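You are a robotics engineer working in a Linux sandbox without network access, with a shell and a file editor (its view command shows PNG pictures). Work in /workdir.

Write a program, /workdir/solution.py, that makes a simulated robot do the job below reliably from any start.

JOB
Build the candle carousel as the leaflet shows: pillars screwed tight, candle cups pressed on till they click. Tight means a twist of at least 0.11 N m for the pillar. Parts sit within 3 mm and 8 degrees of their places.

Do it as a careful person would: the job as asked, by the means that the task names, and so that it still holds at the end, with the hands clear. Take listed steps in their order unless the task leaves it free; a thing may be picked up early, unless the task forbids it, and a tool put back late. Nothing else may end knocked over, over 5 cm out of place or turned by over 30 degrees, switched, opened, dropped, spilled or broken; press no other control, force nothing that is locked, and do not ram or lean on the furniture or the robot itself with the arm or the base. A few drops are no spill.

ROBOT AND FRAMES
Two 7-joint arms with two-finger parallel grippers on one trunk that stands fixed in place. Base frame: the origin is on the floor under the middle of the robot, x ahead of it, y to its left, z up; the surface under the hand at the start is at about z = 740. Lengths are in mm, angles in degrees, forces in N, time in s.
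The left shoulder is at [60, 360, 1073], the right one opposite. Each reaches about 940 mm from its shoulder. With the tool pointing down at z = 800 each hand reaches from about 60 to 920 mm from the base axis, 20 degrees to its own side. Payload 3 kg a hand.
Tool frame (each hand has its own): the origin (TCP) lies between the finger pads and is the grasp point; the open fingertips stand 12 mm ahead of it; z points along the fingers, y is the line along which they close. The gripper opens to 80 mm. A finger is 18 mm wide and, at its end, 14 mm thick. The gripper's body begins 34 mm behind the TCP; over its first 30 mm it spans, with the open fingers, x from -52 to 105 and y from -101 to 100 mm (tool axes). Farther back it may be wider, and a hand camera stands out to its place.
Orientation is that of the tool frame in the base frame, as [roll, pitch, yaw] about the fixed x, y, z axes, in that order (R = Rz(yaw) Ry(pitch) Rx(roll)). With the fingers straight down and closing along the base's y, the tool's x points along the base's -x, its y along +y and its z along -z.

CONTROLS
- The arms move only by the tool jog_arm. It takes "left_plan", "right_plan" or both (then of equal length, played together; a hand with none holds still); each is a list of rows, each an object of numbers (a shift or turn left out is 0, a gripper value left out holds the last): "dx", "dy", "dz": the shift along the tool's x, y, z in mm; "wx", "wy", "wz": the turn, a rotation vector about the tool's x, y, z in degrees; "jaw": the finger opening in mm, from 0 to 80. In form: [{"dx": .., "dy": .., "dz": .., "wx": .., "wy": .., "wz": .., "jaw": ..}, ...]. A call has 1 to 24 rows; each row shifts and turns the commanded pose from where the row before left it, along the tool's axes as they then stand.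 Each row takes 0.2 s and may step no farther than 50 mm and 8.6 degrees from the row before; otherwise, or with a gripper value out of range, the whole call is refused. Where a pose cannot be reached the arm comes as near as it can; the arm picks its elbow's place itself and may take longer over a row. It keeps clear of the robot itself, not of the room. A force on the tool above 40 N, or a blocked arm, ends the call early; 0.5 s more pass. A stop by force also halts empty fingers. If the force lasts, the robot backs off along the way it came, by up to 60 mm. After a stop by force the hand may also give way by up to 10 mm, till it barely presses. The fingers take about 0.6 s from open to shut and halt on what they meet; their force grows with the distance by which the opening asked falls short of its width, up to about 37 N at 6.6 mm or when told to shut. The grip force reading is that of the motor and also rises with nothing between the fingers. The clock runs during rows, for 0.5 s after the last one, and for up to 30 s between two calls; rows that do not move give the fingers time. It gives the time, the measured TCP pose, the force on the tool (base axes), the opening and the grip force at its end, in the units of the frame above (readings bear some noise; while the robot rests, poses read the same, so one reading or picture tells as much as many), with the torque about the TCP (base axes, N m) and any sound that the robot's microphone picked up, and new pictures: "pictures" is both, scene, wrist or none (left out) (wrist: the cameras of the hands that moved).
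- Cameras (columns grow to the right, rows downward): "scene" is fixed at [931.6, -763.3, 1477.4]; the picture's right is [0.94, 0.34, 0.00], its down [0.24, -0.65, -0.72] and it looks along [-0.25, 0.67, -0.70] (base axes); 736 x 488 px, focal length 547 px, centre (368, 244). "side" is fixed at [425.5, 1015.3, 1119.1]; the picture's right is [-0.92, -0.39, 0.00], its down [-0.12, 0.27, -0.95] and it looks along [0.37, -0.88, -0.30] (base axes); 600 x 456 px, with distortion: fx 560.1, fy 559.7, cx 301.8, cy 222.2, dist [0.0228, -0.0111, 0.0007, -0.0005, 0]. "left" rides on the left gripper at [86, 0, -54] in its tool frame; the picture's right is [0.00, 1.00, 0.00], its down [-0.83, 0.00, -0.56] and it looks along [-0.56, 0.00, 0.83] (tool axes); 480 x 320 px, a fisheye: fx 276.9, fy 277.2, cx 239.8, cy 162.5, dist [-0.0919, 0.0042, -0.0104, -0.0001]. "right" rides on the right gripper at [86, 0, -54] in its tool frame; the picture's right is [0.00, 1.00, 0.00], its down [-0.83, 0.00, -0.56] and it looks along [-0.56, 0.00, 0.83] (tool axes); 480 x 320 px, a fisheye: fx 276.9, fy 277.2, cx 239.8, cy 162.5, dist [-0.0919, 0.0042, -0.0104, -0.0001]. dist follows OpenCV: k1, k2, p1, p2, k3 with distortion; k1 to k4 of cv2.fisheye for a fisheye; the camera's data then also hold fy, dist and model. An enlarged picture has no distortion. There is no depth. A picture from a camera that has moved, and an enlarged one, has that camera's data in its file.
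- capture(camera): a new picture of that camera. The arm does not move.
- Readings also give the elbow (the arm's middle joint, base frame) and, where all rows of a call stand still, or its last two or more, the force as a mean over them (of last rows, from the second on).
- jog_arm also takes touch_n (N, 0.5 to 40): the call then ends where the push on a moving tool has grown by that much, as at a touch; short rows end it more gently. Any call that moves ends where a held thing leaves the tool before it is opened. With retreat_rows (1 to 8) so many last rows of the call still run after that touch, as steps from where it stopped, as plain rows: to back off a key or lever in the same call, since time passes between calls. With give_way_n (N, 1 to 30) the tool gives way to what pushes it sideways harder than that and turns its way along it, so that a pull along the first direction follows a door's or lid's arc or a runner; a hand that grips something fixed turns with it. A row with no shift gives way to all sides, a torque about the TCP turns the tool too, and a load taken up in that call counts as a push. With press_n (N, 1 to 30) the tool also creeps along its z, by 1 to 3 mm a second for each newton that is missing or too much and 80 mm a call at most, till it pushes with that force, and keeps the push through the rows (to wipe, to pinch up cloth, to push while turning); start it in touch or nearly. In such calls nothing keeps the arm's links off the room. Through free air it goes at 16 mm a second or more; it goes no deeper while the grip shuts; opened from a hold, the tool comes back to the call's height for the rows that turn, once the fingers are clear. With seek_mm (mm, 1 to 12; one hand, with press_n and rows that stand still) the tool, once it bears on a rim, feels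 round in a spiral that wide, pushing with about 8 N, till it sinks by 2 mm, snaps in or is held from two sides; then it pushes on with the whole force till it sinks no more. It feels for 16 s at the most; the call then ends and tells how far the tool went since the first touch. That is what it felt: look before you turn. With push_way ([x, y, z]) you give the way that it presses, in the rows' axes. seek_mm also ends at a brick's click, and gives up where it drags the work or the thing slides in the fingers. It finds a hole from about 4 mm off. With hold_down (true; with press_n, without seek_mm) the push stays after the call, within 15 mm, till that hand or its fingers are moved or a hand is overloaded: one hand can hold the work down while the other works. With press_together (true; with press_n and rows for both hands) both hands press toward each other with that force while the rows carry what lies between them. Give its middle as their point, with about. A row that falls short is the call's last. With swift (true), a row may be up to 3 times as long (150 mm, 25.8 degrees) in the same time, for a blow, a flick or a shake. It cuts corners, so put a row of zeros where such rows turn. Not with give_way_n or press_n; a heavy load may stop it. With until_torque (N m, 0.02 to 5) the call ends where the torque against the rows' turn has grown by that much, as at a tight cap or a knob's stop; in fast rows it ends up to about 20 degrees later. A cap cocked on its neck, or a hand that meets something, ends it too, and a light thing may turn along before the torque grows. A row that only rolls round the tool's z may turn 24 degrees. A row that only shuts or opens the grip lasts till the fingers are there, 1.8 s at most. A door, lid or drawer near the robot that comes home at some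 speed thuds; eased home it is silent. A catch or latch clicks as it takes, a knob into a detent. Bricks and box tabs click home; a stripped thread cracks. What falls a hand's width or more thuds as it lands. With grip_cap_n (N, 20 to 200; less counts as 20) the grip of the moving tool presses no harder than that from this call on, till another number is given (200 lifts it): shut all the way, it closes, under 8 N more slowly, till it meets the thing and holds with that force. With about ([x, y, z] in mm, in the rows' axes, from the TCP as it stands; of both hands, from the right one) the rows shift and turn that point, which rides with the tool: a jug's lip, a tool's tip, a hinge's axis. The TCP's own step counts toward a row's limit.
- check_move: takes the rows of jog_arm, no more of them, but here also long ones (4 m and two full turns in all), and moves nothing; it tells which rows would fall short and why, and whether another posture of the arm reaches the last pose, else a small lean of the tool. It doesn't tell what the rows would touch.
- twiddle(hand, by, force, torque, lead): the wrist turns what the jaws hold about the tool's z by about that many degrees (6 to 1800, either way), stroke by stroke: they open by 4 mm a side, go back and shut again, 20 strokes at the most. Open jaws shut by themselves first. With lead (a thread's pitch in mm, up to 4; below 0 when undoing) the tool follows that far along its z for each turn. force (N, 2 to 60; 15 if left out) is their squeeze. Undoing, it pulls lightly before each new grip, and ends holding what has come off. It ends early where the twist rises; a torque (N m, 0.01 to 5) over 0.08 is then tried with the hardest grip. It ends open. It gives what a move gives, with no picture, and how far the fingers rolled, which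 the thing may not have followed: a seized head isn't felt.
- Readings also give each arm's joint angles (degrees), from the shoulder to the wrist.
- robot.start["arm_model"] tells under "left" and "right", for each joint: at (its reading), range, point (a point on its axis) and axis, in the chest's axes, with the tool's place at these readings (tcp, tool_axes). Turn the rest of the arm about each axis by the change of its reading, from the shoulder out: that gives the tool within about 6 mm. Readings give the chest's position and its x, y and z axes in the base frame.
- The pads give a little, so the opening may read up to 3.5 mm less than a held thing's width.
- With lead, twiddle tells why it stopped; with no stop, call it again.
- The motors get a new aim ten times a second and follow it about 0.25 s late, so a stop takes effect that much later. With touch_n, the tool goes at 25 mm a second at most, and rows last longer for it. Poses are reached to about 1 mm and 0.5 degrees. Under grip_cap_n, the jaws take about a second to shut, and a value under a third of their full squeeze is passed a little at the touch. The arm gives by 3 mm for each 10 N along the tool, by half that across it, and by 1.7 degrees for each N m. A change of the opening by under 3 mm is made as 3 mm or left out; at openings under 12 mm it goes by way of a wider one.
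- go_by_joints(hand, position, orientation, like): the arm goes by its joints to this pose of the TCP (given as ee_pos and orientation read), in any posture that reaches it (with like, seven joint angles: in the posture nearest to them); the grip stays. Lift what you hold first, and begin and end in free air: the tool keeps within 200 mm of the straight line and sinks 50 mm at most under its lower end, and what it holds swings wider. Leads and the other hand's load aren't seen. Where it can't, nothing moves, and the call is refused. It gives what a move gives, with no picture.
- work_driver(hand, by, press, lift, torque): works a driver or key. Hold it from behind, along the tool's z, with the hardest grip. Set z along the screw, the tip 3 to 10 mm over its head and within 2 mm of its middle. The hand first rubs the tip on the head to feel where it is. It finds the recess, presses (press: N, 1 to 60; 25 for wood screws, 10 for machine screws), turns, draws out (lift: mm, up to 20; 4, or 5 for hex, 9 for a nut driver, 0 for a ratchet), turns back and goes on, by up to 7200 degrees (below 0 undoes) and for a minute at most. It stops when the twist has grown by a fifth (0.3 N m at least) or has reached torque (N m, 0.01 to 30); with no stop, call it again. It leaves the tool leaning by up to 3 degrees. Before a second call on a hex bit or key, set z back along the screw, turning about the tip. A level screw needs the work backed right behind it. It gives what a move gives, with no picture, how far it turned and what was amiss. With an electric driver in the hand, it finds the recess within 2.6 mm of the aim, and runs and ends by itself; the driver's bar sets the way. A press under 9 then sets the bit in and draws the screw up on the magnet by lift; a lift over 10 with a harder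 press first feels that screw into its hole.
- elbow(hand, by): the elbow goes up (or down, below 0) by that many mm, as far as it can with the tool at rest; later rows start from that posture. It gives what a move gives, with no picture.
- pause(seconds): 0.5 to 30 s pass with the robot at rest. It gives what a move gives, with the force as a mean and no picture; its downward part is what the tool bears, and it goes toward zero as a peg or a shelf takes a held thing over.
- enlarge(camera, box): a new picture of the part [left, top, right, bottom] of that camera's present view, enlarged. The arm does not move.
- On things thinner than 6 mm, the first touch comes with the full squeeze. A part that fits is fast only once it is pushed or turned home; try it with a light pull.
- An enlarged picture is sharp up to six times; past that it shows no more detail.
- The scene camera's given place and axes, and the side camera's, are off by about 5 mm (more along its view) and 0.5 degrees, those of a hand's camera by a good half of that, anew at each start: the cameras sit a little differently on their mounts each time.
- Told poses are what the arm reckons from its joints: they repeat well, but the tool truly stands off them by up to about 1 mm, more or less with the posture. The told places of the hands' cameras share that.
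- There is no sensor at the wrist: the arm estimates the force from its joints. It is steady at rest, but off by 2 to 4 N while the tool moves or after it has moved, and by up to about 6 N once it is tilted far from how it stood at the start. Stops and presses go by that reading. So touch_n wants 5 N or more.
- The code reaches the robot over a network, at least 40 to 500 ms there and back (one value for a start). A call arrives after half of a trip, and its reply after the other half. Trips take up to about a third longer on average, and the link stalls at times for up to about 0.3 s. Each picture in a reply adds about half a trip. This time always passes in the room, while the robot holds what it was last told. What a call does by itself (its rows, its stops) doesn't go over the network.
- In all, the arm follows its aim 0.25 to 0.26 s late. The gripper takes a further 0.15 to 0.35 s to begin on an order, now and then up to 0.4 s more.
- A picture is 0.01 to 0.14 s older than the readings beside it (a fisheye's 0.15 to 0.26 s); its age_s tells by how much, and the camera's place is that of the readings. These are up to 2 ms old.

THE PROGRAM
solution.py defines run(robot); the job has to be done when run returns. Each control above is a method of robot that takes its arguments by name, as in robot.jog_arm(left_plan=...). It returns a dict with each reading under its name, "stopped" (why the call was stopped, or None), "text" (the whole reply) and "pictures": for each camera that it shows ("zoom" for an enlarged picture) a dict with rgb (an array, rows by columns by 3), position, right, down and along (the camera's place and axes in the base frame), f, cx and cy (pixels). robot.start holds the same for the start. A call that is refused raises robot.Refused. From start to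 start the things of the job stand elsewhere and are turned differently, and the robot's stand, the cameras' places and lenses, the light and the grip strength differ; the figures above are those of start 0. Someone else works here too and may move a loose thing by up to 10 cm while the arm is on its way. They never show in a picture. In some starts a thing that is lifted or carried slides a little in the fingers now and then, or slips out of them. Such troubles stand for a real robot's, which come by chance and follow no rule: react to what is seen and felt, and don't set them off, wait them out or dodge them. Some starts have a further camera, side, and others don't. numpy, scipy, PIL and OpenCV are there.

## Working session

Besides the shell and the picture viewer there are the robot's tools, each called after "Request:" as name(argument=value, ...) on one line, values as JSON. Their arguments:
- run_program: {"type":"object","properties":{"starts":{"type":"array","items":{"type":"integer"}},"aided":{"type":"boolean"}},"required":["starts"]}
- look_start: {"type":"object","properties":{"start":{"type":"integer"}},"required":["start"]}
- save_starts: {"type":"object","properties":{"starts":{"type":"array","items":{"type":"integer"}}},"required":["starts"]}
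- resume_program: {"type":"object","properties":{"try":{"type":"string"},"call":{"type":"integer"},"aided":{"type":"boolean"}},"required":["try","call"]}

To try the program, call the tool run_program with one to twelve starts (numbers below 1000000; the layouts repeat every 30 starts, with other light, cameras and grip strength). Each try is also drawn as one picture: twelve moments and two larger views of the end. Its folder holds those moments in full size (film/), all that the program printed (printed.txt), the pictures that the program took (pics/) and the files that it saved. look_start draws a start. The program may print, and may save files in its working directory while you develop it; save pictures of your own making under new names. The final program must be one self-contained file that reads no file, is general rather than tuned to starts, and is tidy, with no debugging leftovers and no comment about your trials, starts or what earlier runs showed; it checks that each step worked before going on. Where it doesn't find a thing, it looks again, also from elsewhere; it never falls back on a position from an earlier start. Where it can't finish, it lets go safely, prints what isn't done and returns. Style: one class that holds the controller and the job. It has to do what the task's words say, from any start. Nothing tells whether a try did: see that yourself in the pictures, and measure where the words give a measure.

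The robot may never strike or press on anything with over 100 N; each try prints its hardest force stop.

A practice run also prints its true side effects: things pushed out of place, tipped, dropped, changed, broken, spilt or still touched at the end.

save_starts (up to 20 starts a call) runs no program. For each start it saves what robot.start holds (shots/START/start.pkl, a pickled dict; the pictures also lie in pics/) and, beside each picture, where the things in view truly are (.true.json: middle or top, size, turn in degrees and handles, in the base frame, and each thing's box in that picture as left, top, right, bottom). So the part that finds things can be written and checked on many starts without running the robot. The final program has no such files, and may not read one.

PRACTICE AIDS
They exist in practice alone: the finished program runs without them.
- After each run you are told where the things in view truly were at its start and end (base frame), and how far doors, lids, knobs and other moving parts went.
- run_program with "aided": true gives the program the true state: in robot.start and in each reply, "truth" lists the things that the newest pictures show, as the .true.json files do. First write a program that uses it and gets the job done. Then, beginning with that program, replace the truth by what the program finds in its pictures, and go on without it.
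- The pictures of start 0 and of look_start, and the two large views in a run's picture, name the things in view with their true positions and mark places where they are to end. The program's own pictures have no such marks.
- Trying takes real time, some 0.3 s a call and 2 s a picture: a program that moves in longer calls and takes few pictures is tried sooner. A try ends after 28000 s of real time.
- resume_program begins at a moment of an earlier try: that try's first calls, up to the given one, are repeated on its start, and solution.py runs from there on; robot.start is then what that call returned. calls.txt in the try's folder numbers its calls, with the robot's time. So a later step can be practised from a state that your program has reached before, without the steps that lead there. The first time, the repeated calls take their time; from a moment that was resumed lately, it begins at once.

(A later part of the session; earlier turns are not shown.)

```bash
cd /workdir; ls; wc -l src/*; cat src/0_head.py
```

```text
__pycache__
cal.pkl
dev.py
e1.py
f0.txt
f1.txt
fake.py
lay.py
lg.py
m_e1.py
m_full.py
m_part.py
m_survey.py
mk.py
mont.py
p.sh
pics
prof.out
rect.py
runs
shots
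solution.py
src
src_bak1
start0
t1.py
t10.py
t11.py
t12.py
t2.py
t3.py
t4.py
t4p.py
t5.py
t6.py
t7.py
t8.py
t9.py
xlib.py
  242 src/0_head.py
  315 src/1_vision.py
   96 src/2_motion.py
  199 src/3_move.py
  548 src/4_job.py
   70 src/9_dev.py
 1470 total
"""Builds the candle carousel in the order of its leaflet.

Lengths are in mm, angles in degrees, poses are 4 x 4 matrices in the base frame.
Every part is a set of convex solids with its origin under the middle of its foot.
The same solids serve to find a part by its colours, to measure it by its edges
and to keep the hands clear of it.
"""
from contextlib import suppress
from functools import lru_cache
from itertools import count, product
from types import SimpleNamespace

import cv2
import numpy as np
from scipy.ndimage import maximum_filter1d
from scipy.spatial import ConvexHull
from scipy.spatial.transform import Rotation


def shift(x=0.0, y=0.0, z=0.0):
    pose = np.eye(4)
    pose[:3, 3] = x, y, z
    return pose


def turn(x=0.0, y=0.0, z=0.0):
    pose = np.eye(4)
    pose[:3, :3] = Rotation.from_rotvec([x, y, z], degrees=True).as_matrix()
    return pose


def polar(radius, angle, z=0.0):
    return shift(radius * np.cos(np.radians(angle)), radius * np.sin(np.radians(angle)), z)


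def pointing(azimuth, tilt=0.0):
    """A hand whose camera is on the side of the azimuth, with its fingers tilted toward that side."""
    return turn(z=azimuth) @ turn(y=-tilt) @ turn(x=180)


def carry(pose, points):
    return np.asarray(points) @ pose[:3, :3].T + pose[:3, 3]


def heading(pose):
    return np.degrees(np.arctan2(pose[1, 0], pose[0, 0]))


def lean(pose):
    return np.degrees(np.arccos(np.clip(pose[2, 2], -1, 1)))


def wrap(angle, period=360):
    return (angle + period / 2) % period - period / 2


def lathe(*profile, at=np.eye(4)):
    """Corners of a round solid from (radius, height) pairs."""
    angles = np.linspace(0, 2 * np.pi, 64 if profile[0][0] > 30 else 24, endpoint=False)
    grow = 1 + (np.pi / len(angles)) ** 2 / 6
    return carry(at, [(grow * r * np.cos(a), grow * r * np.sin(a), z) for r, z in profile for a in angles])


def mouth(radius, z, at=np.eye(4)):
    """The rim of a hole, as a thin disc."""
    return lathe((radius, z - 0.3), (radius, z), at=at)


def prism(half_width, *side):
    """Corners of a solid from its (x, z) side view."""
    return np.array([(x, y, z) for x, z in side for y in (-half_width, half_width)], float)


def box(xs, ys, zs):
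    return np.array(list(product(xs, ys, zs)), float)


STUDS = [polar(71, a, 20) for a in (0, 180)]
PEGS = [polar(90, a, 20) for a in (45, 135, 315, 225)]
RINGS = {'tree': polar(34, 150, 7), 'house': polar(34, 30, 7), 'dog': polar(34, 270, 7)}
HOLDERS = [shift(x, 0, 8) for x in (-112, -70, -28, 14)]
SPIKES = [shift(x, 0, 8) for x in (62, 112)]
FOOT = ('pale', lathe((11, 0), (11, 8)))
BLADE = carry(shift(z=15) @ turn(x=31), [(x, s * y, z) for x, y in ((14, 4.5), (78, 17), (85, 9))
                                         for s in (-1, 1) for z in (-1, 1)])
SOLIDS = {
    'base': [('brown', lathe((110, 0), (110, 17), (107, 20))), ('brass', lathe((12, 20), (12, 24))),
             ('steel', lathe((4, 24), (4, 40), (2, 43)))]
            + [('steel', lathe((3, 0), (3, 12), at=p)) for p in STUDS]
            + [('brass', lathe((3, 0), (3, 6.5), (2, 8), at=p)) for p in PEGS],
    'pillar': [('pale', lathe((11, 0), (11, 15), (7.5, 20))),
               ('pale', lathe((7.5, 20), (9.5, 30), (9.5, 105), (7, 113))),
               ('pale', lathe((7, 113), (11, 119), (11, 125))), ('pale', lathe((4, 125), (4, 140), (2, 143)))],
    'platter': [('white', lathe((50, 0), (50, 7))), ('pale', lathe((9, 7), (9, 31), (4, 38))),
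                ('brass', lathe((4, 38), (4, 170)))]
               + [('white', s) for p in RINGS.values() for s in (lathe((15, 0), (15, 6), at=p), mouth(11.7, 6, p))],
    'tree': [FOOT, ('green', lathe((12, 11), (7, 23.5))), ('green', lathe((11, 23.5), (6, 36))),
             ('green', lathe((9, 36), (0.7, 52)))],
    'house': [FOOT, ('red', prism(9, (-10, 8), (10, 8), (10, 31), (0, 41.3), (-10, 31))),
              ('white', prism(10.6, (-12.8, 30), (-11.5, 28.7), (0, 41), (0, 43))),
              ('white', prism(10.6, (12.8, 30), (11.5, 28.7), (0, 41), (0, 43))),
              ('black', prism(0.3, (-5, 8), (5, 8), (5, 20), (2.5, 24), (-2.5, 24), (-5, 20)) - (0, 9, 0))],
    'dog': [FOOT, ('brown', prism(7, (-10, 8), (9, 8), (8, 33.5), (-1.5, 33.5), (-11, 16))),
            ('brown', prism(7, (-2, 34), (9, 33.5), (15, 37), (15, 41.5), (8.4, 47), (-2, 47))),
            ('red', box((-2, 9), (-7.4, 7.4), (30.5, 33.5))), ('black', box((-1.7, 4), (-8.2, 8.2), (34.4, 46.2)))],
    'cup': [('brass', lathe((11, 0), (11, 7))), ('brass', lathe((11, 7), (15, 9), (15, 11))),
            ('brass', lathe((10.5, 11), (10.5, 28))), ('brass', mouth(8, 28))],
    'candle': [('red', lathe((6.5, 0), (6.5, 63), (2, 69))), ('white', lathe((0.6, 69), (0.6, 76)))],
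    'beam': [('brown', box((-85, 85), (-11, 11), (0, 12))), ('brown', mouth(5.25, 12))]
            + [('brown', mouth(4.75, 12, shift(x))) for x in (-71, 71)],
    'fan': [('pale', lathe((15, 0), (15, 25), (8, 29))), ('red', lathe((8, 29), (8, 47), (5, 50)))]
           + [('pale', carry(turn(z=a), BLADE)) for a in range(0, 360, 45)],
    'rack': [('pale', box((-134, 134), (-24, 24), (0, 8)))] + [('pale', lathe((2.3, 0), (2.3, 12), at=p)) for p in SPIKES]
            + [('pale', s) for p in HOLDERS for s in (lathe((12, 0), (12, 18), at=p), mouth(7.5, 18, p))],
    'leaflet': [('white', prism(212, (0, 0), (148, 260), (149, 259), (1, 0))), ('white', box((2, 190), (-212, 212), (0, 1)))],
    'pad': [('black', np.r_[box((-8.8, 8.8), (0, 9.5), (-5.5, 9.7)), box((-6, 6), (0, 9.5), (12,))])],
    'finger': [('steel', box((-8.8, 8.8), (9.8, 14), (-5.5, 12))),
               ('steel', np.r_[box((-8.5, 8.5), (7.6, 14), (-5.6,)), box((-11, 11), (14, 26), (-23, -36))])],
    'palm': [('white', np.r_[box((-21, 21), (-100, 100), (-34,)), box((-32, 32), (-100, 100), (-100, -75))])],
    'wrist': [('black', box((-52, -30), (-15, 15), (-85, -43))),
              ('black', carry(shift(93, 0, -66) @ turn(y=-34), box((-14, 14), (-14, 14), (-14, 14)))),
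              ('black', prism(10, (28, -101), (28, -84), (82, -63), (88, -82))),
              ('white', lathe((46, -195), (46, -100))), ('black', box((-30, 30), (-104, 104), (-145, -85)))],
}
# Each colour is a stretch in (log red/green, log blue/green, log brightness) against the table's, and its scatter.
COLOURS = {
    'table': ((0, 0, 0.15), (0, -0.03, -0.7), (0.06, 0.08, 0.3)),
    'white': ((0.23, 0.15, 0.8), (0.23, 0.12, 0.1), (0.06, 0.07, 0.3)),
    'pale': ((0.32, -0.03, 0.5), (0.45, -0.35, -0.2), (0.05, 0.08, 0.3)),
    'brown': ((0.45, 0.05, 0.05), (0.8, -0.55, -1.0), (0.08, 0.1, 0.4)),
    'brass': ((0.35, -0.6, 0), (0.75, -2.2, -1.5), (0.15, 0.18, 0.8)),
    'green': ((-0.3, -0.35, -0.6), (-0.62, -0.58, -0.9), (0.1, 0.15, 0.6)),
    'red': ((1.05, -0.1, -0.4), (1.7, -0.1, -1.0), (0.13, 0.25, 0.6)),
}
OTHER, HIDDEN = len(COLOURS), len(COLOURS) + 1
KINDS = ('leaflet', 'base', 'platter', 'fan', 'rack', 'beam', 'cup', 'cup', 'cup', 'cup', 'tree', 'house', 'dog')
# The turns at which a part is looked for, and the turn after which its outline repeats.
TURNS = dict(leaflet=range(-42, 43, 6), fan=range(0, 45, 5), rack=range(0, 360, 5), beam=range(0, 180, 6),
             house=(0, 60, 120), dog=range(0, 360, 60))
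PERIODS = dict(base=180, platter=120, fan=45, house=360, dog=360)
# The ways to hold each part: (height, azimuth, tilt, offset toward the azimuth). The rough ones only serve to set
# it down somewhere handier. SAME_AFTER gives the turn that makes no difference to a part that isn't round.
SQUARE = [(25, a, t, 0) for t in (0, -15, -30, -36, 15, 30) for a in range(0, 360, 90)]
GRASPS = {
    'base': [(38, 0, t, 0) for t in (0, -10, -20, -30)],
    'pillar': [(117, 0, t, 0) for t in (0, -10, -20)],
    'platter': [(148, 0, 0, 0)] + [(152, 0, t, 0) for t in (-10, -20)],
    'tree': [(24, 0, t, 0) for t in (0, -15, -30, -36)],
    'house': SQUARE,
    'dog': SQUARE,
    'cup': [(24.5, 0, 0, 0)] + [(26.5, 0, t, 0) for t in (-10, -20, -30, 15, 30)],
    'candle': [(51, 0, t, 0) for t in (0, -10)] + [(54, 0, t, 0) for t in (-20, -30, 15, 30)],
    'beam': [(14, 0, 0, x) for x in (-36, 36)],
    'fan': [(43, 0, 0, 0)] + [(44.5, 0, t, 0) for t in (-10, -20)],
}
STRETCHED = [(25, 0, t, 0) for t in (20, 33, 43)] + [(26, 0, 43, -6)]
ASKEW = [(h, a, t, x) for h, _, t, x in [(25, 0, 0, 0), *STRETCHED] for a in range(0, 360, 15)]
ROUGH = dict(tree=STRETCHED, cup=[(27.5, 0, 43, x) for x in (0, -5)], house=ASKEW, dog=ASKEW,
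             fan=[(45, 0, -32, 2), (45, 0, 33, -2), (46, 0, 43, -4)], candle=[(58, 0, -42, 2)],
             pillar=[(121, 0, -35, 0)], platter=[(158, 0, -35, 0)], beam=[(15.5, 0, t, 0) for t in (0, 20, 35)])
SAME_AFTER = dict(beam=180, house=360, dog=360)
# Where along its axis a part that has fallen over is taken.
WAISTS = dict(pillar=118, candle=55, tree=23, house=23, dog=23, cup=19, platter=100)
# How deep each part goes into or over its seat, how high it may stop and still have entered, and how wide it is held.
DEPTHS = dict(pillar=12, platter=19, tree=6, house=6, dog=6, cup=8, candle=18, beam=49, fan=18)
ENTERED = dict(pillar=7, platter=6, tree=3, house=3, dog=3, cup=5, candle=6, beam=4, fan=6)
WIDTHS = dict(base=8, pillar=22, platter=8, tree=24, house=26, dog=22, cup=24, candle=13, beam=22, fan=16)
# Shifts, toward the hand's camera and across, for one try after another at a seat.
PECKS = ((0, 0), (-1.3, 0), (1.3, 0), (0, 1.2), (0, -1.2), (-2.6, 0), (2.6, 0))
TIGHT = 0.115
HANDS = dict(left=1, right=-1)
NOWHERE = shift(x=-1000)
MARGINS = (1.5, 3, 4.5, 7.5, 12)
CELL, CORNER, EXTENT = 1.5, np.array([390.0, -825.0]), (1100, 580)


@lru_cache(None)
def shape(kind):
    """Faces and edges of a part's solids, points along the edges, and coloured points within."""
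    planes, firsts, edges, sides, dots, inner = [], [], [], [], [], []
    hulls = [ConvexHull(corners) for _, corners in SOLIDS[kind]]
    random = np.random.default_rng(0)
    for (colour, corners), hull in zip(SOLIDS[kind], hulls):
        first_edge = len(edges)
        firsts.append(sum(map(len, planes)))
        planes.append(np.unique(hull.equations.round(4), axis=0))
        for face, others in enumerate(hull.neighbors):
            for k, other in enumerate(others):
                if other > face and hull.equations[face, :3] @ hull.equations[other, :3] < 0.9999:
                    edges.append(corners[np.delete(hull.simplices[face], k)])
                    sides.append(hull.equations[[face, other]])
        dots.append(np.concatenate([np.linspace(a, b, 2 + int(np.linalg.norm(b - a) / 4)) for a, b in edges[first_edge:]]))
        if colour in COLOURS:
            number = int(150 * hull.area / sum(h.area for h in hulls))
            mixed = random.beta(0.5, 0.5, (number, 1))
            points = mixed * random.choice(dots[-1], number) + (1 - mixed) * random.choice(dots[-1], number)
            inner += [(colour, p) for p in 0.85 * points + 0.15 * corners.mean(0)]
    corners, sides = np.concatenate([c for _, c in SOLIDS[kind]]), np.array(sides)
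    middle = (corners.min(0) + corners.max(0)) / 2
    if kind in ('house', 'dog', 'tree', 'cup'):
        inner += [('table', p) for p in lathe((28, 0), (32, 0))]
    return SimpleNamespace(planes=np.concatenate(planes), firsts=firsts, edges=np.array(edges), sides=sides,
                           sharp=(sides[:, 0, :3] * sides[:, 1, :3]).sum(1) < 0.88, corners=corners,
                           dots=dots, inner=inner,
                           middle=middle, radius=np.linalg.norm(corners - middle, axis=1).max())


@lru_cache(None)
def skin(kind):
    """Points about 5 mm apart all over a part's surface."""
    points = list(shape(kind).dots)
    for _, corners in SOLIDS[kind]:
        planes = ConvexHull(corners).equations
        grid = box(*(np.arange(low, high, 5) for low, high in zip(corners.min(0), corners.max(0))))
        gaps = grid @ planes[:, :3].T + planes[:, 3]
        points.append((grid - planes[gaps.argmax(1), :3] * gaps.max(1)[:, None])[abs(gaps.max(1) + 2.5) < 2.6])
    points = np.concatenate(points)
    return points[np.unique((points / 4).round(), axis=0, return_index=True)[1]]


def resting(kind, attitude):
    """The pose in which a part, turned like this, rests on z = 0 with its middle over the origin."""
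    form = shape(kind)
    return shift(*-carry(attitude, form.middle)[:2], -carry(attitude, form.corners)[:, 2].min()) @ attitude


def fallen_poses(kind):
    """The ways in which a part comes to rest when it has fallen over, each in all its turns."""
    centre = np.mean([point for colour, point in shape(kind).inner if colour != 'table'], 0)
    for face in range(0, 360, 90 if kind in SAME_AFTER else 360):
        lying = min((resting(kind, turn(y=slant) @ turn(z=face)) for slant in range(84, 108)),
                    key=lambda pose: carry(pose, centre)[2])
        yield [turn(z=angle) @ lying for angle in range(0, 360, 6 if shape(kind).radius > 35 else 15)]
    if kind == 'cup':
        yield [resting(kind, turn(y=180))]


def new_part(kind, pose, holder=None, serials=count()):
    """A thing in the room. Its holder is the part that it stands in or on, if that isn't the table."""
    return SimpleNamespace(serial=next(serials), kind=kind, pose=pose, holder=holder, fast=False, doubtful=False)
```

```bash
cd /workdir; cat src/1_vision.py
```

```text
class Carousel:
    """The controller and the job. A step that goes wrong raises RuntimeError, and is tried again after a new look."""

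    def __init__(self, robot):
        self.robot, self.reading = robot, dict(robot.start)
        self.arms, self.chest = robot.start['arm_model'], shift(*robot.start['chest position'])
        self.lenses = {hand: robot.start['pictures'][hand] for hand in HANDS}
        self.aims = {hand: self.tool(hand) for hand in HANDS}
        self.mounts = {hand: np.linalg.inv(self.tool(hand)) @ self.camera_pose(self.lenses[hand]) for hand in HANDS}
        self.corrections = {hand: np.eye(4) for hand in HANDS}
        self.greens, self.surveys = {}, 0
        self.table, self.inland, self.site = 740, None, None
        self.active, self.held, self.grasp, self.origin = None, None, None, None
        self.opened, self.bare_tint = 80, 0.0
        self.parts = [new_part(kind, NOWHERE) for kind in KINDS]
        rack = self.the('rack')
        self.parts += [new_part(kind, rack.pose @ slot, rack)
                       for kind, slots in (('pillar', SPIKES), ('candle', HOLDERS)) for slot in slots]

    def the(self, kind):
        return next(item for item in self.parts if item.kind == kind)

    def stack(self, item):
        """The part and all that stands on it."""
        return [item] + [upper for other in self.parts if other.holder is item for upper in self.stack(other)]

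    def besides(self, *items):
        return [item for item in self.parts if item not in items]

    def put_at(self, item, pose):
        change = pose @ np.linalg.inv(item.pose)
        for other in self.stack(item):
            other.pose = change @ other.pose

    # ------------------------------------------------------------------ measuring by edges

    @staticmethod
    def fisheye(picture, rays):
        """Where rays, given in the camera's axes, meet a fisheye picture."""
        off_axis = np.linalg.norm(rays[..., :2], axis=-1, keepdims=True) + 1e-9
        angle = np.minimum(np.arctan2(off_axis, rays[..., 2:]), 1.25)
        bent = angle * np.polyval([*picture['dist'][::-1], 1], angle ** 2)
        return (picture['cx'], picture['cy']) + rays[..., :2] * bent / off_axis * (picture['f'], picture['fy'])

    @staticmethod
    def camera_pose(picture):
        pose = shift(*picture['position'])
        pose[:3, :3] = Rotation.from_matrix(np.column_stack([picture[k] for k in ('right', 'down', 'along')])).as_matrix()
        return pose

    def make_view(self, picture, correction=np.eye(4), screens=()):
        """A picture without distortion, with its camera's pose and the parts of the hand that stand in it."""
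        rgb, focal = np.asarray(picture['rgb'], np.float32), picture['f']
        centre = np.array([picture['cx'], picture['cy']]) - 0.5
        if picture.get('model') == 'fisheye':
            focal, centre = 330, np.array([450.0, 280.0])
            rays = np.dstack([*np.meshgrid(np.arange(900) - centre[0], np.arange(560) - centre[1]),
                              np.full((560, 900), focal)])
            rgb = self.sample(rgb, self.fisheye(picture, rays) - 0.5)
        smooth = cv2.GaussianBlur(rgb, (0, 0), 0.9)
        light = cv2.GaussianBlur(rgb.mean(2), (0, 0), 6)[..., None] + 25
        gx = cv2.Sobel(smooth, cv2.CV_32F, 1, 0, scale=1 / 8) / light
        gy = cv2.Sobel(smooth, cv2.CV_32F, 0, 1, scale=1 / 8) / light
        tensor = np.dstack([(gx * gx - gy * gy).sum(2), 2 * (gx * gy).sum(2)])
        return SimpleNamespace(
            camera=self.camera_pose(picture) @ correction, focal=focal, centre=centre, screens=list(screens),
            rgb=rgb, slopes=(gx, gy), grain=tensor / (np.linalg.norm(tensor, axis=2, keepdims=True) + 0.05 ** 2))

    @staticmethod
    def project(view, points):
        local = (points - view.camera[:3, 3]) @ view.camera[:3, :3]
        return view.centre + view.focal * local[..., :2] / np.maximum(local[..., 2:], 1)

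    @staticmethod
    def in_frame(view, pixels, margin=3):
        return ((pixels > margin) & (pixels < np.array(view.rgb.shape[1::-1]) - 1 - margin)).all(-1)

    @staticmethod
    def sample(image, pixels):
        pixels = np.asarray(pixels, np.float32)
        return cv2.remap(image, pixels[..., 0], pixels[..., 1], cv2.INTER_LINEAR)

    @staticmethod
    def in_sight(view, points, screens):
        """Which points the camera sees past the given parts."""
        seen = np.ones(len(points), bool)
        eye = view.camera[:3, 3]
        rays = points - eye
        for screen in screens:
            form, inverse = shape(screen.kind), np.linalg.inv(screen.pose)
            middle = carry(screen.pose, form.middle) - eye
            nearest = rays * np.clip(rays @ middle / (rays * rays).sum(1), 0, 1)[:, None]
            near = np.flatnonzero(seen & (np.linalg.norm(nearest - middle, axis=1) < form.radius))
            if len(near):
                start = (form.planes[:, :3] @ carry(inverse, eye) + form.planes[:, 3] + 0.12).astype(np.float32)
                end = (carry(inverse, points[near]) @ form.planes[:, :3].T + form.planes[:, 3] + 0.12).astype(np.float32)
                cut = start / np.where(np.abs(start - end) < 1e-6, 1e-6, start - end)
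                enter = np.where(start > 0, np.where(end > 0, 2, cut), 0)
                leave = np.where((start <= 0) & (end > 0), cut, 1)
                seen[near] = (np.maximum.reduceat(enter, form.firsts, 1)
                              >= np.minimum.reduceat(leave, form.firsts, 1)).all(1)
        return seen

    def outline(self, view, parts, screens):
        """Points a few pixels apart on the parts' visible edges, with the edges' normals in the picture."""
        edges = []
        for item in parts:
            form = shape(item.kind)
            eye = carry(np.linalg.inv(item.pose), view.camera[:3, 3])
            facing = (form.sides[..., :3] @ eye + form.sides[..., 3] > 0).sum(1)
            edges.append(carry(item.pose, form.edges[(facing == 1) | (facing == 2) & form.sharp]))
        edges = np.concatenate(edges)
        ends = self.project(view, edges)
        along = ends[:, 1] - ends[:, 0]
        lengths = np.minimum(np.linalg.norm(along, axis=1), 1500) + 1e-6
        reach = np.cumsum(lengths)
        marks = np.arange(1, reach[-1], np.clip(reach[-1] / 500, 2, 5))
        k = np.searchsorted(reach, marks)
        points = edges[k, 1] + (edges[k, 0] - edges[k, 1]) * ((reach[k] - marks) / lengths[k])[:, None]
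        normals = along[k, ::-1] * (1, -1) / (np.linalg.norm(along[k], axis=1, keepdims=True) + 1e-9)
        keep = np.flatnonzero(self.in_frame(view, self.project(view, points)))
        keep = keep[self.in_sight(view, points[keep], [*parts, *screens, *view.screens])]
        return points[keep], normals[keep]

    def traces(self, views, parts, screens, frame, spread, focus):
        """For each view the outline's pixels and normals, and how the pixels follow each freedom."""
        result = []
        for view in views:
            points, normals = self.outline(view, parts, screens)
            if focus:
                wanted = focus(carry(np.linalg.inv(parts[0].pose), points))
                points, normals = points[wanted], normals[wanted]
            if len(points) > 8:
                pixels = self.project(view, points)
                nudged = [carry(self.displacement(frame, step), points) for step in np.diag(spread) * 0.01]
                follow = np.stack([(self.project(view, p) - pixels) * 100 for p in nudged], -1)
                result.append((view, pixels, normals, follow))
        return result

    @staticmethod
    def displacement(frame, step):
        return frame @ shift(*step[:3]) @ turn(*step[3:]) @ np.linalg.inv(frame)

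    def search_edges(self, traces, tries):
        """The step, in units of the spread, that lays the outlines best on the pictures' edges."""
        random = np.random.default_rng(0)
        sweep = max(np.sqrt((follow ** 2).sum((1, 2)).mean()) for *_, follow in traces)
        best, width = np.zeros((1, 6)), 1.0
        while True:
            steps = best[random.integers(len(best), size=tries)] + random.uniform(-width, width, (tries, 6))
            steps[:len(best)] = best
            scores = np.zeros(tries)
            for view, pixels, normals, follow in traces:
                few = slice(None, None, 1 + len(pixels) // 300)
                grain = cv2.GaussianBlur(view.grain, (0, 0), max(0.8, sweep * width / 14))
                found = self.sample(grain, pixels[few] + np.einsum('nij,sj->sni', follow[few], steps, optimize=True))
                doubled = np.column_stack([normals[:, 0] ** 2 - normals[:, 1] ** 2, 2 * normals.prod(1)])
                scores += found.reshape(tries, -1) @ doubled[few].ravel().astype(np.float32) * few.step
            best = steps[np.argsort(-scores)[:12]]
            if sweep * width < 12:
                return best[0]
            width, tries = width / 3, max(tries // 2, 200)

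    def nearest_edges(self, view, pixels, normals, width):
        """How far along its normal each pixel lies from an edge of the picture, and how clear that edge is."""
        offsets = np.arange(-3 * width - 1, 3 * width + 1.1, 0.5)
        line = pixels[:, None] + offsets[:, None] * normals[:, None]
        gx, gy = (self.sample(slope, line) for slope in view.slopes)
        nx, ny = normals.T[..., None, None]
        across, along = (np.linalg.norm(g, axis=2) for g in (gx * nx + gy * ny, gx * ny - gy * nx))
        before, here, after = across[:, :-2], across[:, 1:-1], across[:, 2:]
        clear = np.maximum(here - 1.5 * along[:, 1:-1], 0) * ((here >= before) & (here > after))
        clear = clear ** 2 / (clear ** 2 + 0.03 ** 2)
        k = (np.arange(len(pixels)), np.argmax(clear * np.exp(-0.5 * (offsets[1:-1] / width / 1.5) ** 2), 1))
        peak = 0.25 * (after[k] - before[k]) / np.maximum(2 * here[k] - before[k] - after[k], 1e-6)
        return offsets[1:-1][k[1]] + np.clip(peak, -0.5, 0.5), clear[k]

    def fit(self, parts, views, spread, screens, frame, tries=1500, focus=None):
        """Moves the parts as one till their outline lies on the pictures' edges.

        The spread gives the shifts and turns, in the frame's axes, by which they may be off. The focus tells which
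        points, in the first part's frame, count. Returns the share of the outline that found an edge.
        """
        spread, origins = np.array(spread, float), [item.pose for item in parts]
        step, support = np.zeros(6), 0.0
        for widths in ((), (3, 2.5, 2), (1.5, 1.2, 1.2)):
            traces = self.traces(views, parts, screens, frame, spread, focus)
            if not traces:
                return 0.0
            change = self.search_edges(traces, tries) if tries and not widths else np.zeros(6)
            for width in widths:
                matrix, vector, found = 4 * np.eye(6), -4 * (step + change), []
                for view, pixels, normals, follow in traces:
                    gaps, clear = self.nearest_edges(view, pixels + follow @ change, normals, width)
                    found.append(clear / (1 + (gaps / width) ** 2) ** 2)
                    rows = np.einsum('ni,nij->nj', normals, follow)
                    matrix += 0.3 * (rows.T * found[-1]) @ rows
                    vector += 0.3 * (rows.T * found[-1]) @ gaps
                change += np.linalg.solve(matrix, vector)
                support = np.concatenate(found).mean()
            step += change * (spread > 0)
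            for item, origin in zip(parts, origins):
                item.pose = self.displacement(frame, step * spread) @ origin
        return support

    @staticmethod
    def hand_parts(tool, opening):
        """The two pads, the two fingers and the palm."""
        sides = [tool @ turn(z=a) @ shift(y=opening / 2) for a in (0, 180)]
        return [new_part(kind, side) for kind in ('pad', 'finger') for side in sides] + [new_part('palm', tool)]

    # ------------------------------------------------------------------ finding by colours

    @staticmethod
    def table_colour(view):
        red, green, blue = np.moveaxis(view.rgb, 2, 0)
        return np.median(view.rgb[(green > 1.04 * red) & (green > 1.08 * blue)], 0)

    def silhouette(self, view, parts, grow=0):
        """The pixels that the parts cover."""
        mask = np.zeros(view.rgb.shape[:2], np.uint8)
        for item in parts:
            for dots in shape(item.kind).dots:
                points = carry(item.pose, dots)
                points = points[(points - view.camera[:3, 3]) @ view.camera[:3, 2] > 10]
                if len(points):
                    cv2.fillConvexPoly(mask, cv2.convexHull(self.project(view, points).round().astype(np.int32)), 1)
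        return cv2.dilate(mask, np.ones((2 * grow + 1,) * 2, np.uint8)) > 0

    def label(self, view, green):
        """Gives each pixel of the view its colour's number."""
        logs = np.log(cv2.GaussianBlur(view.rgb, (0, 0), 0.7) + 4) - np.log(green + 4)
        tint = np.dstack([logs[..., 0] - logs[..., 1], logs[..., 2] - logs[..., 1], logs.mean(2)])
        gaps = []
        for first, last, scatter in COLOURS.values():
            offset, stretch = (tint - first) / scatter, np.subtract(last, first) / scatter
            along = np.clip(offset @ stretch / (stretch @ stretch), 0, 1)
            gaps.append(np.linalg.norm(offset - along[..., None] * stretch, axis=2))
        view.labels = np.argmin([*gaps, np.full_like(gaps[0], 3.2)], 0).astype(np.uint8)
        view.labels[self.silhouette(view, view.screens, 3) | (view.rgb.max(2) < 4)] = HIDDEN
        return view

    @staticmethod
    def merits(kind, colour):
        """What a pixel of each colour counts where this colour of the part is expected."""
        names = list(COLOURS)
        merit = np.full(HIDDEN + 1, -0.3, np.float32)
        merit[[names.index(c) for c, _ in SOLIDS[kind] if c in names]] = 0.4
        merit[[0, names.index(colour), HIDDEN]] = -1, 1, 0
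        return np.float32([0.1] + [-1] * OTHER + [0]) if colour == 'table' else merit

    def likeness(self, item, views, screens):
        """How well the pictures bear the part's colours where it is thought to be: -1 to 1, and 0 if unseen."""
        colours, points = zip(*shape(item.kind).inner)
        points = carry(item.pose, points)
        merits = np.array([self.merits(item.kind, colour) for colour in colours])
        total, number = 0.0, 0.25 * len(points)
        for view in views:
            pixels = self.project(view, points)
            seen = self.in_frame(view, pixels) & self.in_sight(view, points, screens) & (np.array(colours) != 'table')
            found = view.labels[tuple(pixels[seen].round().astype(int).T[::-1])]
            total += merits[seen][np.arange(len(found)), found].sum()
            number += (found != HIDDEN).sum()
        return total / number

    @staticmethod
    def plan_view(view, labels, z):
        """A view's labels laid on the plane at height z, on every second cell of the table's map."""
        cells = np.array([[0, 2 * CELL, CORNER[0]], [2 * CELL, 0, CORNER[1]], [0, 0, z]])
        cells[:, 2] -= view.camera[:3, 3]
        lens = np.array([[view.focal, 0, view.centre[0]], [0, view.focal, view.centre[1]], [0, 0, 1]])
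        return cv2.warpPerspective(labels, lens @ view.camera[:3, :3].T @ cells, (EXTENT[0] // 2, EXTENT[1] // 2),
                                   flags=cv2.WARP_INVERSE_MAP | cv2.INTER_NEAREST, borderValue=HIDDEN)

    def find_table(self, views):
        """Maps how far each spot lies within the table's edge, and hides what the views show beyond it."""
        green = np.any([self.plan_view(view, view.labels, self.table) == 0 for view in views], 0)
        green = cv2.morphologyEx(np.uint8(green), cv2.MORPH_OPEN, np.ones((9, 9), np.uint8))
        top = np.zeros_like(green)
        cv2.fillConvexPoly(top, cv2.convexHull(cv2.findNonZero(green)), 1)
        self.inland = cv2.distanceTransform(top, cv2.DIST_L2, 5) * 2 * CELL
        cells = np.argwhere(self.inland > 8)
        points = np.c_[CORNER + 2 * CELL * cells, np.full(len(cells), self.table)]
        for view in views:
            mask = np.zeros_like(view.labels)
            cv2.fillConvexPoly(mask, cv2.convexHull(self.project(view, points).astype(np.int32)), 1)
            view.labels[mask == 0] = HIDDEN

    def search(self, stack, poses, views, known):
        """Slides a stack in each of these poses over the free table; returns the pose in which its colours fit best."""
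        marks = [(item.kind, colour, carry(np.linalg.inv(stack[0].pose) @ item.pose, point))
                 for item in stack for colour, point in shape(item.kind).inner][::1 + len(stack) // 2]
        labels = [np.where(self.silhouette(view, known, 2), HIDDEN, view.labels) for view in views]

        @lru_cache(None)
        def evidence(kind, colour, level):
            merit = np.resize(np.int16(self.merits(kind, colour) * 10), 256)
            table = np.dstack([merit, np.int16(merit != 0) * 10])
            layers = sum(cv2.LUT(cv2.merge([self.plan_view(view, seen, level)] * 2), table)
                         for view, seen in zip(views, labels))
            return np.pad(layers, ((100, 100), (100, 100), (0, 0)))

        best, (rows, columns) = (-1, None), self.inland.shape
        for pose in poses:
            sums = np.zeros((rows, columns, 2), np.int16)
            for kind, colour, point in marks:
                x, y, z = carry(pose, point)
                i, j = 100 + round(x / 2 / CELL), 100 + round(y / 2 / CELL)
                sums += evidence(kind, colour, 4 * round(z / 4))[i:i + rows, j:j + columns]
            scores = sums[..., 0] / (sums[..., 1] + np.float32(6 * len(marks))) * (self.inland > 14)
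            scores = cv2.GaussianBlur(scores, (0, 0), 0.8)
            if scores.max() > best[0]:
                spot = CORNER + 2 * CELL * np.array(np.unravel_index(scores.argmax(), scores.shape))
                best = scores.max(), shift(*spot) @ pose
        return best[1]
```

```bash
cd /workdir; cat src/2_motion.py src/3_move.py
```

```text
    # ------------------------------------------------------------------ reach and room

    def chain(self, hand, joints):
        """The tool's poses at these joint angles, and a point and the axis of each joint."""
        model = self.arms[hand]
        frames, points, axes = np.tile(self.chest, (len(joints), 1, 1)), [], []
        for angles, point, axis in zip((joints - model['at']).T, np.array(model['point']), np.array(model['axis'])):
            points.append(frames[:, :3, :3] @ point + frames[:, :3, 3])
            axes.append(frames[:, :3, :3] @ axis)
            step = np.tile(np.eye(4), (len(joints), 1, 1))
            step[:, :3, :3] = Rotation.from_rotvec(np.outer(angles, axis), degrees=True).as_matrix()
            step[:, :3, 3] = point - step[:, :3, :3] @ point
            frames = frames @ step
        home = shift(*model['tcp'])
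        home[:3, :3] = np.transpose(model['tool_axes'])
        return frames @ home, np.stack(points, 1), np.stack(axes, 1)

    def postures(self, hand, tools):
        """Joint angles with the elbow up for these tool poses, and how many degrees they keep from a limit."""
        joints, free = np.tile([0.0, 25, 0, 90, 0, 65, 0], (len(tools), 1)), [0, 1, 3, 4, 5]
        for _ in range(14):
            reached, points, axes = self.chain(hand, joints)
            error = np.c_[(tools - reached)[:, :3, 3], 200 * (tools - reached)[:, :3, 2]]
            slopes = np.concatenate([np.cross(axes, reached[:, None, :3, 3] - points),
                                     np.cross(axes, 200 * reached[:, None, :3, 2])], 2)[:, free]
            step = np.linalg.solve(slopes @ slopes.transpose(0, 2, 1) + 100 * np.eye(5), slopes @ error[..., None])[..., 0]
            joints[:, free] += np.degrees(step) / np.maximum(1, abs(step).max(1, keepdims=True) / 0.4)
        sine = (np.cross(reached[:, :3, 0], tools[:, :3, 0]) * axes[:, 6]).sum(1)
        roll = np.degrees(np.arctan2(sine, (reached[:, :3, 0] * tools[:, :3, 0]).sum(1)))
        low, high = np.array(self.arms[hand]['range']).T
        middle = (low[6] + high[6]) / 2
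        joints[:, 6] = middle + wrap(roll - middle)
        low[3:6], high[4] = (28, -100, 0), 100
        spare = np.minimum(joints - low, high - joints).min(1)
        return joints, np.where(np.linalg.norm(error, axis=1) < 2, spare, -90)

    def relief(self, parts, margins=MARGINS):
        """Maps of the heights above which the parts are cleared by each of the margins, and by the forearm."""
        slices = []
        for item in parts:
            for dots in shape(item.kind).dots:
                points = carry(item.pose, dots)
                cells = ((points[:, :2] - CORNER) / CELL).round().astype(np.int32)[:, ::-1]
                top = points[:, 2].max()
                slices += [(z, cv2.convexHull(cells[points[:, 2] > z - 8]))
                           for z in np.arange(top, points[:, 2].min(), -4)]
        heights = np.zeros(EXTENT[::-1], np.int16)
        for z, corners in sorted(slices, key=lambda piece: piece[0]):
            cv2.fillConvexPoly(heights, corners, round(z))
        maps, kernels = [], [cv2.getStructuringElement(form, (3, 3)) for form in (cv2.MORPH_RECT, cv2.MORPH_CROSS)]
        for step in range(1, 37):
            heights = cv2.dilate(heights, kernels[step % 5 not in (1, 4)])
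            if step * CELL in (*margins, 54):
                maps.append(np.maximum(heights + round(0.8 * step * CELL), round(self.table + 0.1 * step * CELL)))
        return maps

    @staticmethod
    def rise(maps, points):
        """How far each set of points (sets, xyz, points) must rise to be above each map."""
        rows, columns = (np.clip((points[:, k] - np.float32(CORNER[k])) / CELL + 0.5, 0, EXTENT[1 - k] - 1).astype(np.int32)
                         for k in (0, 1))
        cells = rows * EXTENT[0] + columns
        return np.array([(heights.take(cells) - points[:, 2]).max(1) for heights in maps])

    def lifts_needed(self, hand, tools, joints, body, maps):
        """For each margin, how far each tool pose must rise for the arm and the given points of the hand to be clear."""
        _, points, axes = self.chain(hand, joints)
        elbow, wrist = points[:, 3], points[:, 5] - (0, 0, 12)
        links = [wrist + (elbow - wrist) * share + axes[:, 5] * side for share in (0, 0.15, 0.3) for side in (-70, 0, 70)]
        points = np.float32(tools[:, :3]) @ np.float32(np.c_[body, np.ones(len(body))].T)
        return np.maximum(self.rise(maps[-1:], np.stack(links, 2)), self.rise(maps[:-1], points))

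    def hand_body(self, opening):
        pieces = [carry(item.pose, skin(item.kind)) for item in self.hand_parts(np.eye(4), opening)]
        return np.concatenate([*pieces, skin('wrist')])

    def ease(self, hand, tools, opening, maps):
        """How comfortably the hand comes down to each pose: by its clearance and reach, and 0 where it can't."""
        flat = tools.reshape(-1, 4, 4)
        joints, spare = self.postures(hand, np.concatenate([flat, shift(z=110) @ flat]))
        joints, spare = joints[:len(flat)], spare.reshape(2, -1).min(0)
        result, near = np.zeros(len(flat)), (spare > 3) & (flat[:, 2, 2] < -0.48)
        if near.any():
            clear = self.lifts_needed(hand, flat[near], joints[near], self.hand_body(opening), maps) < 0
            result[near] = np.minimum(np.array((0, *MARGINS))[clear.sum(0)], spare[near] / 2.5)
            result[near] *= 1 - abs(joints[near, 6] + 45) / 2000
        return result.reshape(tools.shape[:-2])

    @staticmethod
    @lru_cache(None)
    def grasps(kind):
        """Tool poses in the part's frame: a row for each way to hold it, a column for each like turn of it."""
        return np.array([[turn(z=angle) @ polar(offset, azimuth, z) @ pointing(azimuth, tilt)
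                          for angle in range(0, 360, SAME_AFTER.get(kind, 15))]
                         for z, azimuth, tilt, offset in GRASPS[kind] + ROUGH.get(kind, [])])

    # ------------------------------------------------------------------ moving

    def tool(self, hand):
        pose = shift(*self.reading[hand + '_ee_pos'])
        pose[:3, :3] = Rotation.from_euler('xyz', self.reading[hand + '_orientation'], degrees=True).as_matrix()
        return pose

    def jog(self, hand, rows, **options):
        """Plays rows, and returns why they were stopped, or None."""
        for first in range(0, len(rows), 24):
            self.reading.update(self.robot.jog_arm(**{hand + '_plan': rows[first:first + 24]}, **options))
            if self.reading['stopped']:
                break
        off = np.linalg.inv(self.aims[hand]) @ self.tool(hand)
        if self.reading['stopped'] or 'press_n' in options or np.linalg.norm(off[:3, 3]) > 4:
            self.aims[hand] = self.tool(hand)
        if self.held and hand == self.active:
            self.put_at(self.held, self.tool(hand) @ np.linalg.inv(self.grasp))
        return self.reading['stopped']

    def move(self, hand, poses, pace=45, **options):
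        """Goes straight from pose to pose, by `pace` mm a row at most."""
        rows = []
        for pose in poses:
            change = np.linalg.inv(self.aims[hand]) @ pose
            way, spin = change[:3, 3], Rotation.from_matrix(change[:3, :3]).as_rotvec(degrees=True)
            number = int(max(np.linalg.norm(way) / pace, np.linalg.norm(spin) / 8)) + 1
            for k in range(number):
                step = np.r_[way @ turn(*spin * k / number)[:3, :3], spin] / number
                rows.append(dict(zip(('dx', 'dy', 'dz', 'wx', 'wy', 'wz'), step.tolist())))
            self.aims[hand] = pose
        return self.jog(hand, rows, **options)

    def glide(self, hand, poses, pace=45, **options):
        """A move through free air, which ends at rest on its last pose."""
        for way in (poses, poses[-1:], poses[-1:]):
            if self.move(hand, [*way, poses[-1], poses[-1]], pace, **options):
                raise RuntimeError(f'the {hand} hand was stopped on its way: {self.reading["stopped"]}')
            if np.linalg.norm((self.tool(hand) - poses[-1])[:3, 3]) < 2:
                return
            self.aims[hand] = self.tool(hand)
        raise RuntimeError(f'the {hand} hand does not reach its goal')

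    def jaws(self, hand, opening, **options):
        self.jog(hand, [{'jaw': opening}], **options)
        return self.reading[hand + '_opening']

    def headroom(self, hand, tools, joints, margin):
        """How far each tool pose must rise for the hand and its load to clear all else."""
        body, load = self.hand_body(self.reading[hand + '_opening']), []
        if self.held and hand == self.active:
            load = self.stack(self.held)
            body = np.concatenate([body, *(carry(np.linalg.inv(self.tool(hand)) @ item.pose, skin(item.kind)) for item in load)])
        return self.lifts_needed(hand, tools, joints, body, self.relief(self.besides(*load), [margin]))[0]

    def travel(self, hand, goal, least=0.0):
        """Goes over everything to the lowest clear pose that lies at least so high above the goal."""
        ends = self.postures(hand, goal[None])[0]
        goal = shift(z=max(least, self.headroom(hand, goal[None], ends, 7.5)[0])) @ goal
        now, end = np.array(self.reading[hand + '_joint angles']), self.postures(hand, goal[None])[0][0]
        joints = np.linspace(now, end, 4 + 3 * int((abs(end - now) / (3, 3, 5, 4, 6, 6, 6.5)).max()))
        path = self.chain(hand, joints)[0]
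        path[0], path[-1] = self.aims[hand], goal
        heights = maximum_filter1d(path[:, 2, 3] + np.maximum(self.headroom(hand, path, joints, 12) + 8, 0), 11)
        path[:, 2, 3] = np.minimum(np.maximum.accumulate(heights), np.maximum.accumulate(heights[::-1])[::-1])
        self.glide(hand, [path[0], *path[::3], path[-1], goal])

    def lookout(self, hand, straight_down):
        """Where a hand looks over the table from. Each survey looks from other places than the one before."""
        side = HANDS[hand] * (330, 240, 420)[self.surveys % 3]
        return shift(720, side, 1050) @ pointing(0, 34) if straight_down else shift(620, side, 1100) @ pointing(180)

    def park(self, hand):
        self.travel(hand, shift(450, 540 * HANDS[hand], 1080) @ pointing(90 * HANDS[hand]))

    def use(self, hand):
        """Gives one hand the table to itself."""
        for other in HANDS:
            if other != hand and self.active in (None, other):
                self.park(other)
        self.active = hand

    def press(self, hand, force, rows, **options):
        """Presses straight down while the rows run."""
        down = (-self.tool(hand)[2, :3]).tolist()
        return self.jog(hand, rows, press_n=force, push_way=down, **options)

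    # ------------------------------------------------------------------ looking

    def view_from(self, hand, picture):
        fingers = self.hand_parts(self.tool(hand), self.reading[hand + '_opening'])
        return self.make_view(picture, self.corrections[hand], fingers)

    def wide_view(self, hand):
        view = self.view_from(hand, self.robot.capture(camera=hand)['pictures'][hand])
        if hand not in self.greens:
            self.greens[hand] = self.table_colour(view)
        return self.label(view, self.greens[hand])

    def close_view(self, hand, points):
        """An enlarged picture round these points."""
        lens = self.lenses[hand]
        pixels = self.fisheye(lens, carry(np.linalg.inv(self.tool(hand) @ self.mounts[hand]), points))
        half = np.clip(np.ptp(pixels, axis=0).max() / 2 + 12, 40, 158)
        middle = np.clip((pixels.min(0) + pixels.max(0)) / 2, half, np.array(lens['rgb'].shape[1::-1]) - half)
        frame = [round(edge) for edge in (*(middle - half), *(middle + half))]
        return self.view_from(hand, self.robot.enlarge(camera=hand, box=frame)['pictures']['zoom'])

    def calibrate(self, hand):
        """Finds how the hand's camera truly sits, from where it sees the open pads."""
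        self.jaws(hand, 80)
        views = [self.close_view(hand, carry(self.tool(hand), box((-4, 16), (side * 36, side * 56), (-12, 8))))
                 for side in (-1, 1)]
        fingers, camera = views[0].screens, views[0].camera
        for view in views:
            view.screens = []
        before = fingers[0].pose
        if self.fit(fingers[:2], views, (6, 6, 11, 0, 0, 0.6), fingers[2:], camera) > 0.2:
            self.corrections[hand] = np.linalg.inv(camera) @ before @ np.linalg.inv(fingers[0].pose) @ camera

    def locate(self, item, views, spread, frame=None, starts=(np.eye(4),), focus=None):
        """Fits a part, with what is fast on it, from the best of these first steps. Returns the support and the pose."""
        body, options = [item] + [other for other in self.parts if other.holder is item and other.fast], []
        frame = shift(*carry(item.pose, shape(item.kind).middle)) if frame is None else frame
        for start in starts:
            trial = [new_part(other.kind, frame @ start @ np.linalg.inv(frame) @ other.pose) for other in body]
            support = self.fit(trial, views, spread, self.besides(*body), frame @ start, 1500 // len(starts) + 200, focus)
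            options.append((support, trial[0].pose if support > 0.06 else item.pose))
        return max(options, key=lambda option: option[0])

    def measure(self, item, *details, **options):
        """Locates a part and notes its pose. What stands on it goes along."""
        support, pose = self.locate(item, *details, **options)
        self.put_at(item, pose)
        return support

    def orient(self, item, views, within=180, off=6):
        """Finds where a part is and how it is turned, within so many mm and degrees of what is thought."""
        within = min(within, PERIODS[item.kind] // 2)
        starts = [turn(z=angle) for angle in range(-within, within + 1, 9 if item.kind == 'base' else 15)]
        if item.kind == 'base':
            support = self.measure(item, views, (off, off, 0, 0, 0, 0))
            self.measure(item, views, (1, 1, 0, 0, 0, 6), starts=starts, focus=lambda points: points[:, 2] > 20.5)
            return support
        self.measure(item, views, (off, off, 0, 0, 0, 10), starts=starts)
        return self.measure(item, views, (2, 2, 0, 0, 0, 8))

    def seen(self, item, views):
        return self.likeness(item, views, self.besides(item))

    def glance(self, hand):
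        """A wide view, in which every part has to stand where it is thought to."""
        view = self.wide_view(hand)
        for item in self.besides(self.held):
            if np.linalg.norm((item.pose - view.camera)[:3, 3]) < 400 and self.seen(item, [view]) < -0.25:
                item.doubtful = True
                raise RuntimeError(f'the {item.kind} is no longer where it was')
        return view

    def survey(self):
        """Looks over the table from four places, and finds whatever is not where it was."""
        views, self.surveys = [], self.surveys + (self.inland is not None)
        for straight_down, hand in product((False, True), sorted(HANDS, key=lambda hand: hand != self.active)):
            self.travel(hand, self.lookout(hand, straight_down))
            if hand not in self.greens:
                self.calibrate(hand)
            views.append(self.wide_view(hand))
        self.active = None
        self.find_table(views)
        for item in self.parts:
            item.doubtful |= not item.holder and self.seen(item, views) < 0.25
        for item in sorted(self.parts, key=lambda item: item.holder is not None):
            if not item.fast and (item.doubtful or item.holder and self.seen(item, views) < -0.05):
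                self.find(item, views)
            elif not item.holder:
                self.measure(item, views, (6, 6, 0, 0, 0, 4))
            item.doubtful = False

    def find(self, item, views):
        """Searches the table for a part. One that was seen before may also still be there, or have fallen over."""
        stack, before = self.stack(item), item.pose
        known = self.besides(*stack, *(upper for other in self.parts if other.doubtful for upper in self.stack(other)))
        families = [[turn(z=angle) for angle in TURNS.get(item.kind, range(0, 360, 6) if len(stack) > 1 else (0,))]]
        if self.surveys and item.kind in WAISTS and len(stack) == 1:
            families += fallen_poses(item.kind)
        options = []
        for pose in [before] + [self.search(stack, shift(z=self.table) @ poses, views, known) for poses in families]:
            self.put_at(item, pose)
            support = self.measure(item, views, (25, 25, 0, 0, 0, 5) if item.kind == 'leaflet' else (7, 7, 0, 0, 0, 7))
            options.append((self.seen(item, views) + support + 0.1 * (pose is before), item.pose, pose is before))
        score, pose, stayed = max(options, key=lambda option: option[0])
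        self.put_at(item, pose if score > 0.4 else before)
        if score <= 0.4:
            raise RuntimeError(f'the {item.kind} is not to be seen')
        item.holder = item.holder if stayed else None
        if item.kind in PERIODS and not item.holder and lean(pose) < 45:
            hand = 'left' if pose[1, 3] > 0 else 'right'
            self.orient(item, [self.close_view(hand, carry(pose, shape(item.kind).corners))], 180 if len(stack) == 1 else 18)
```

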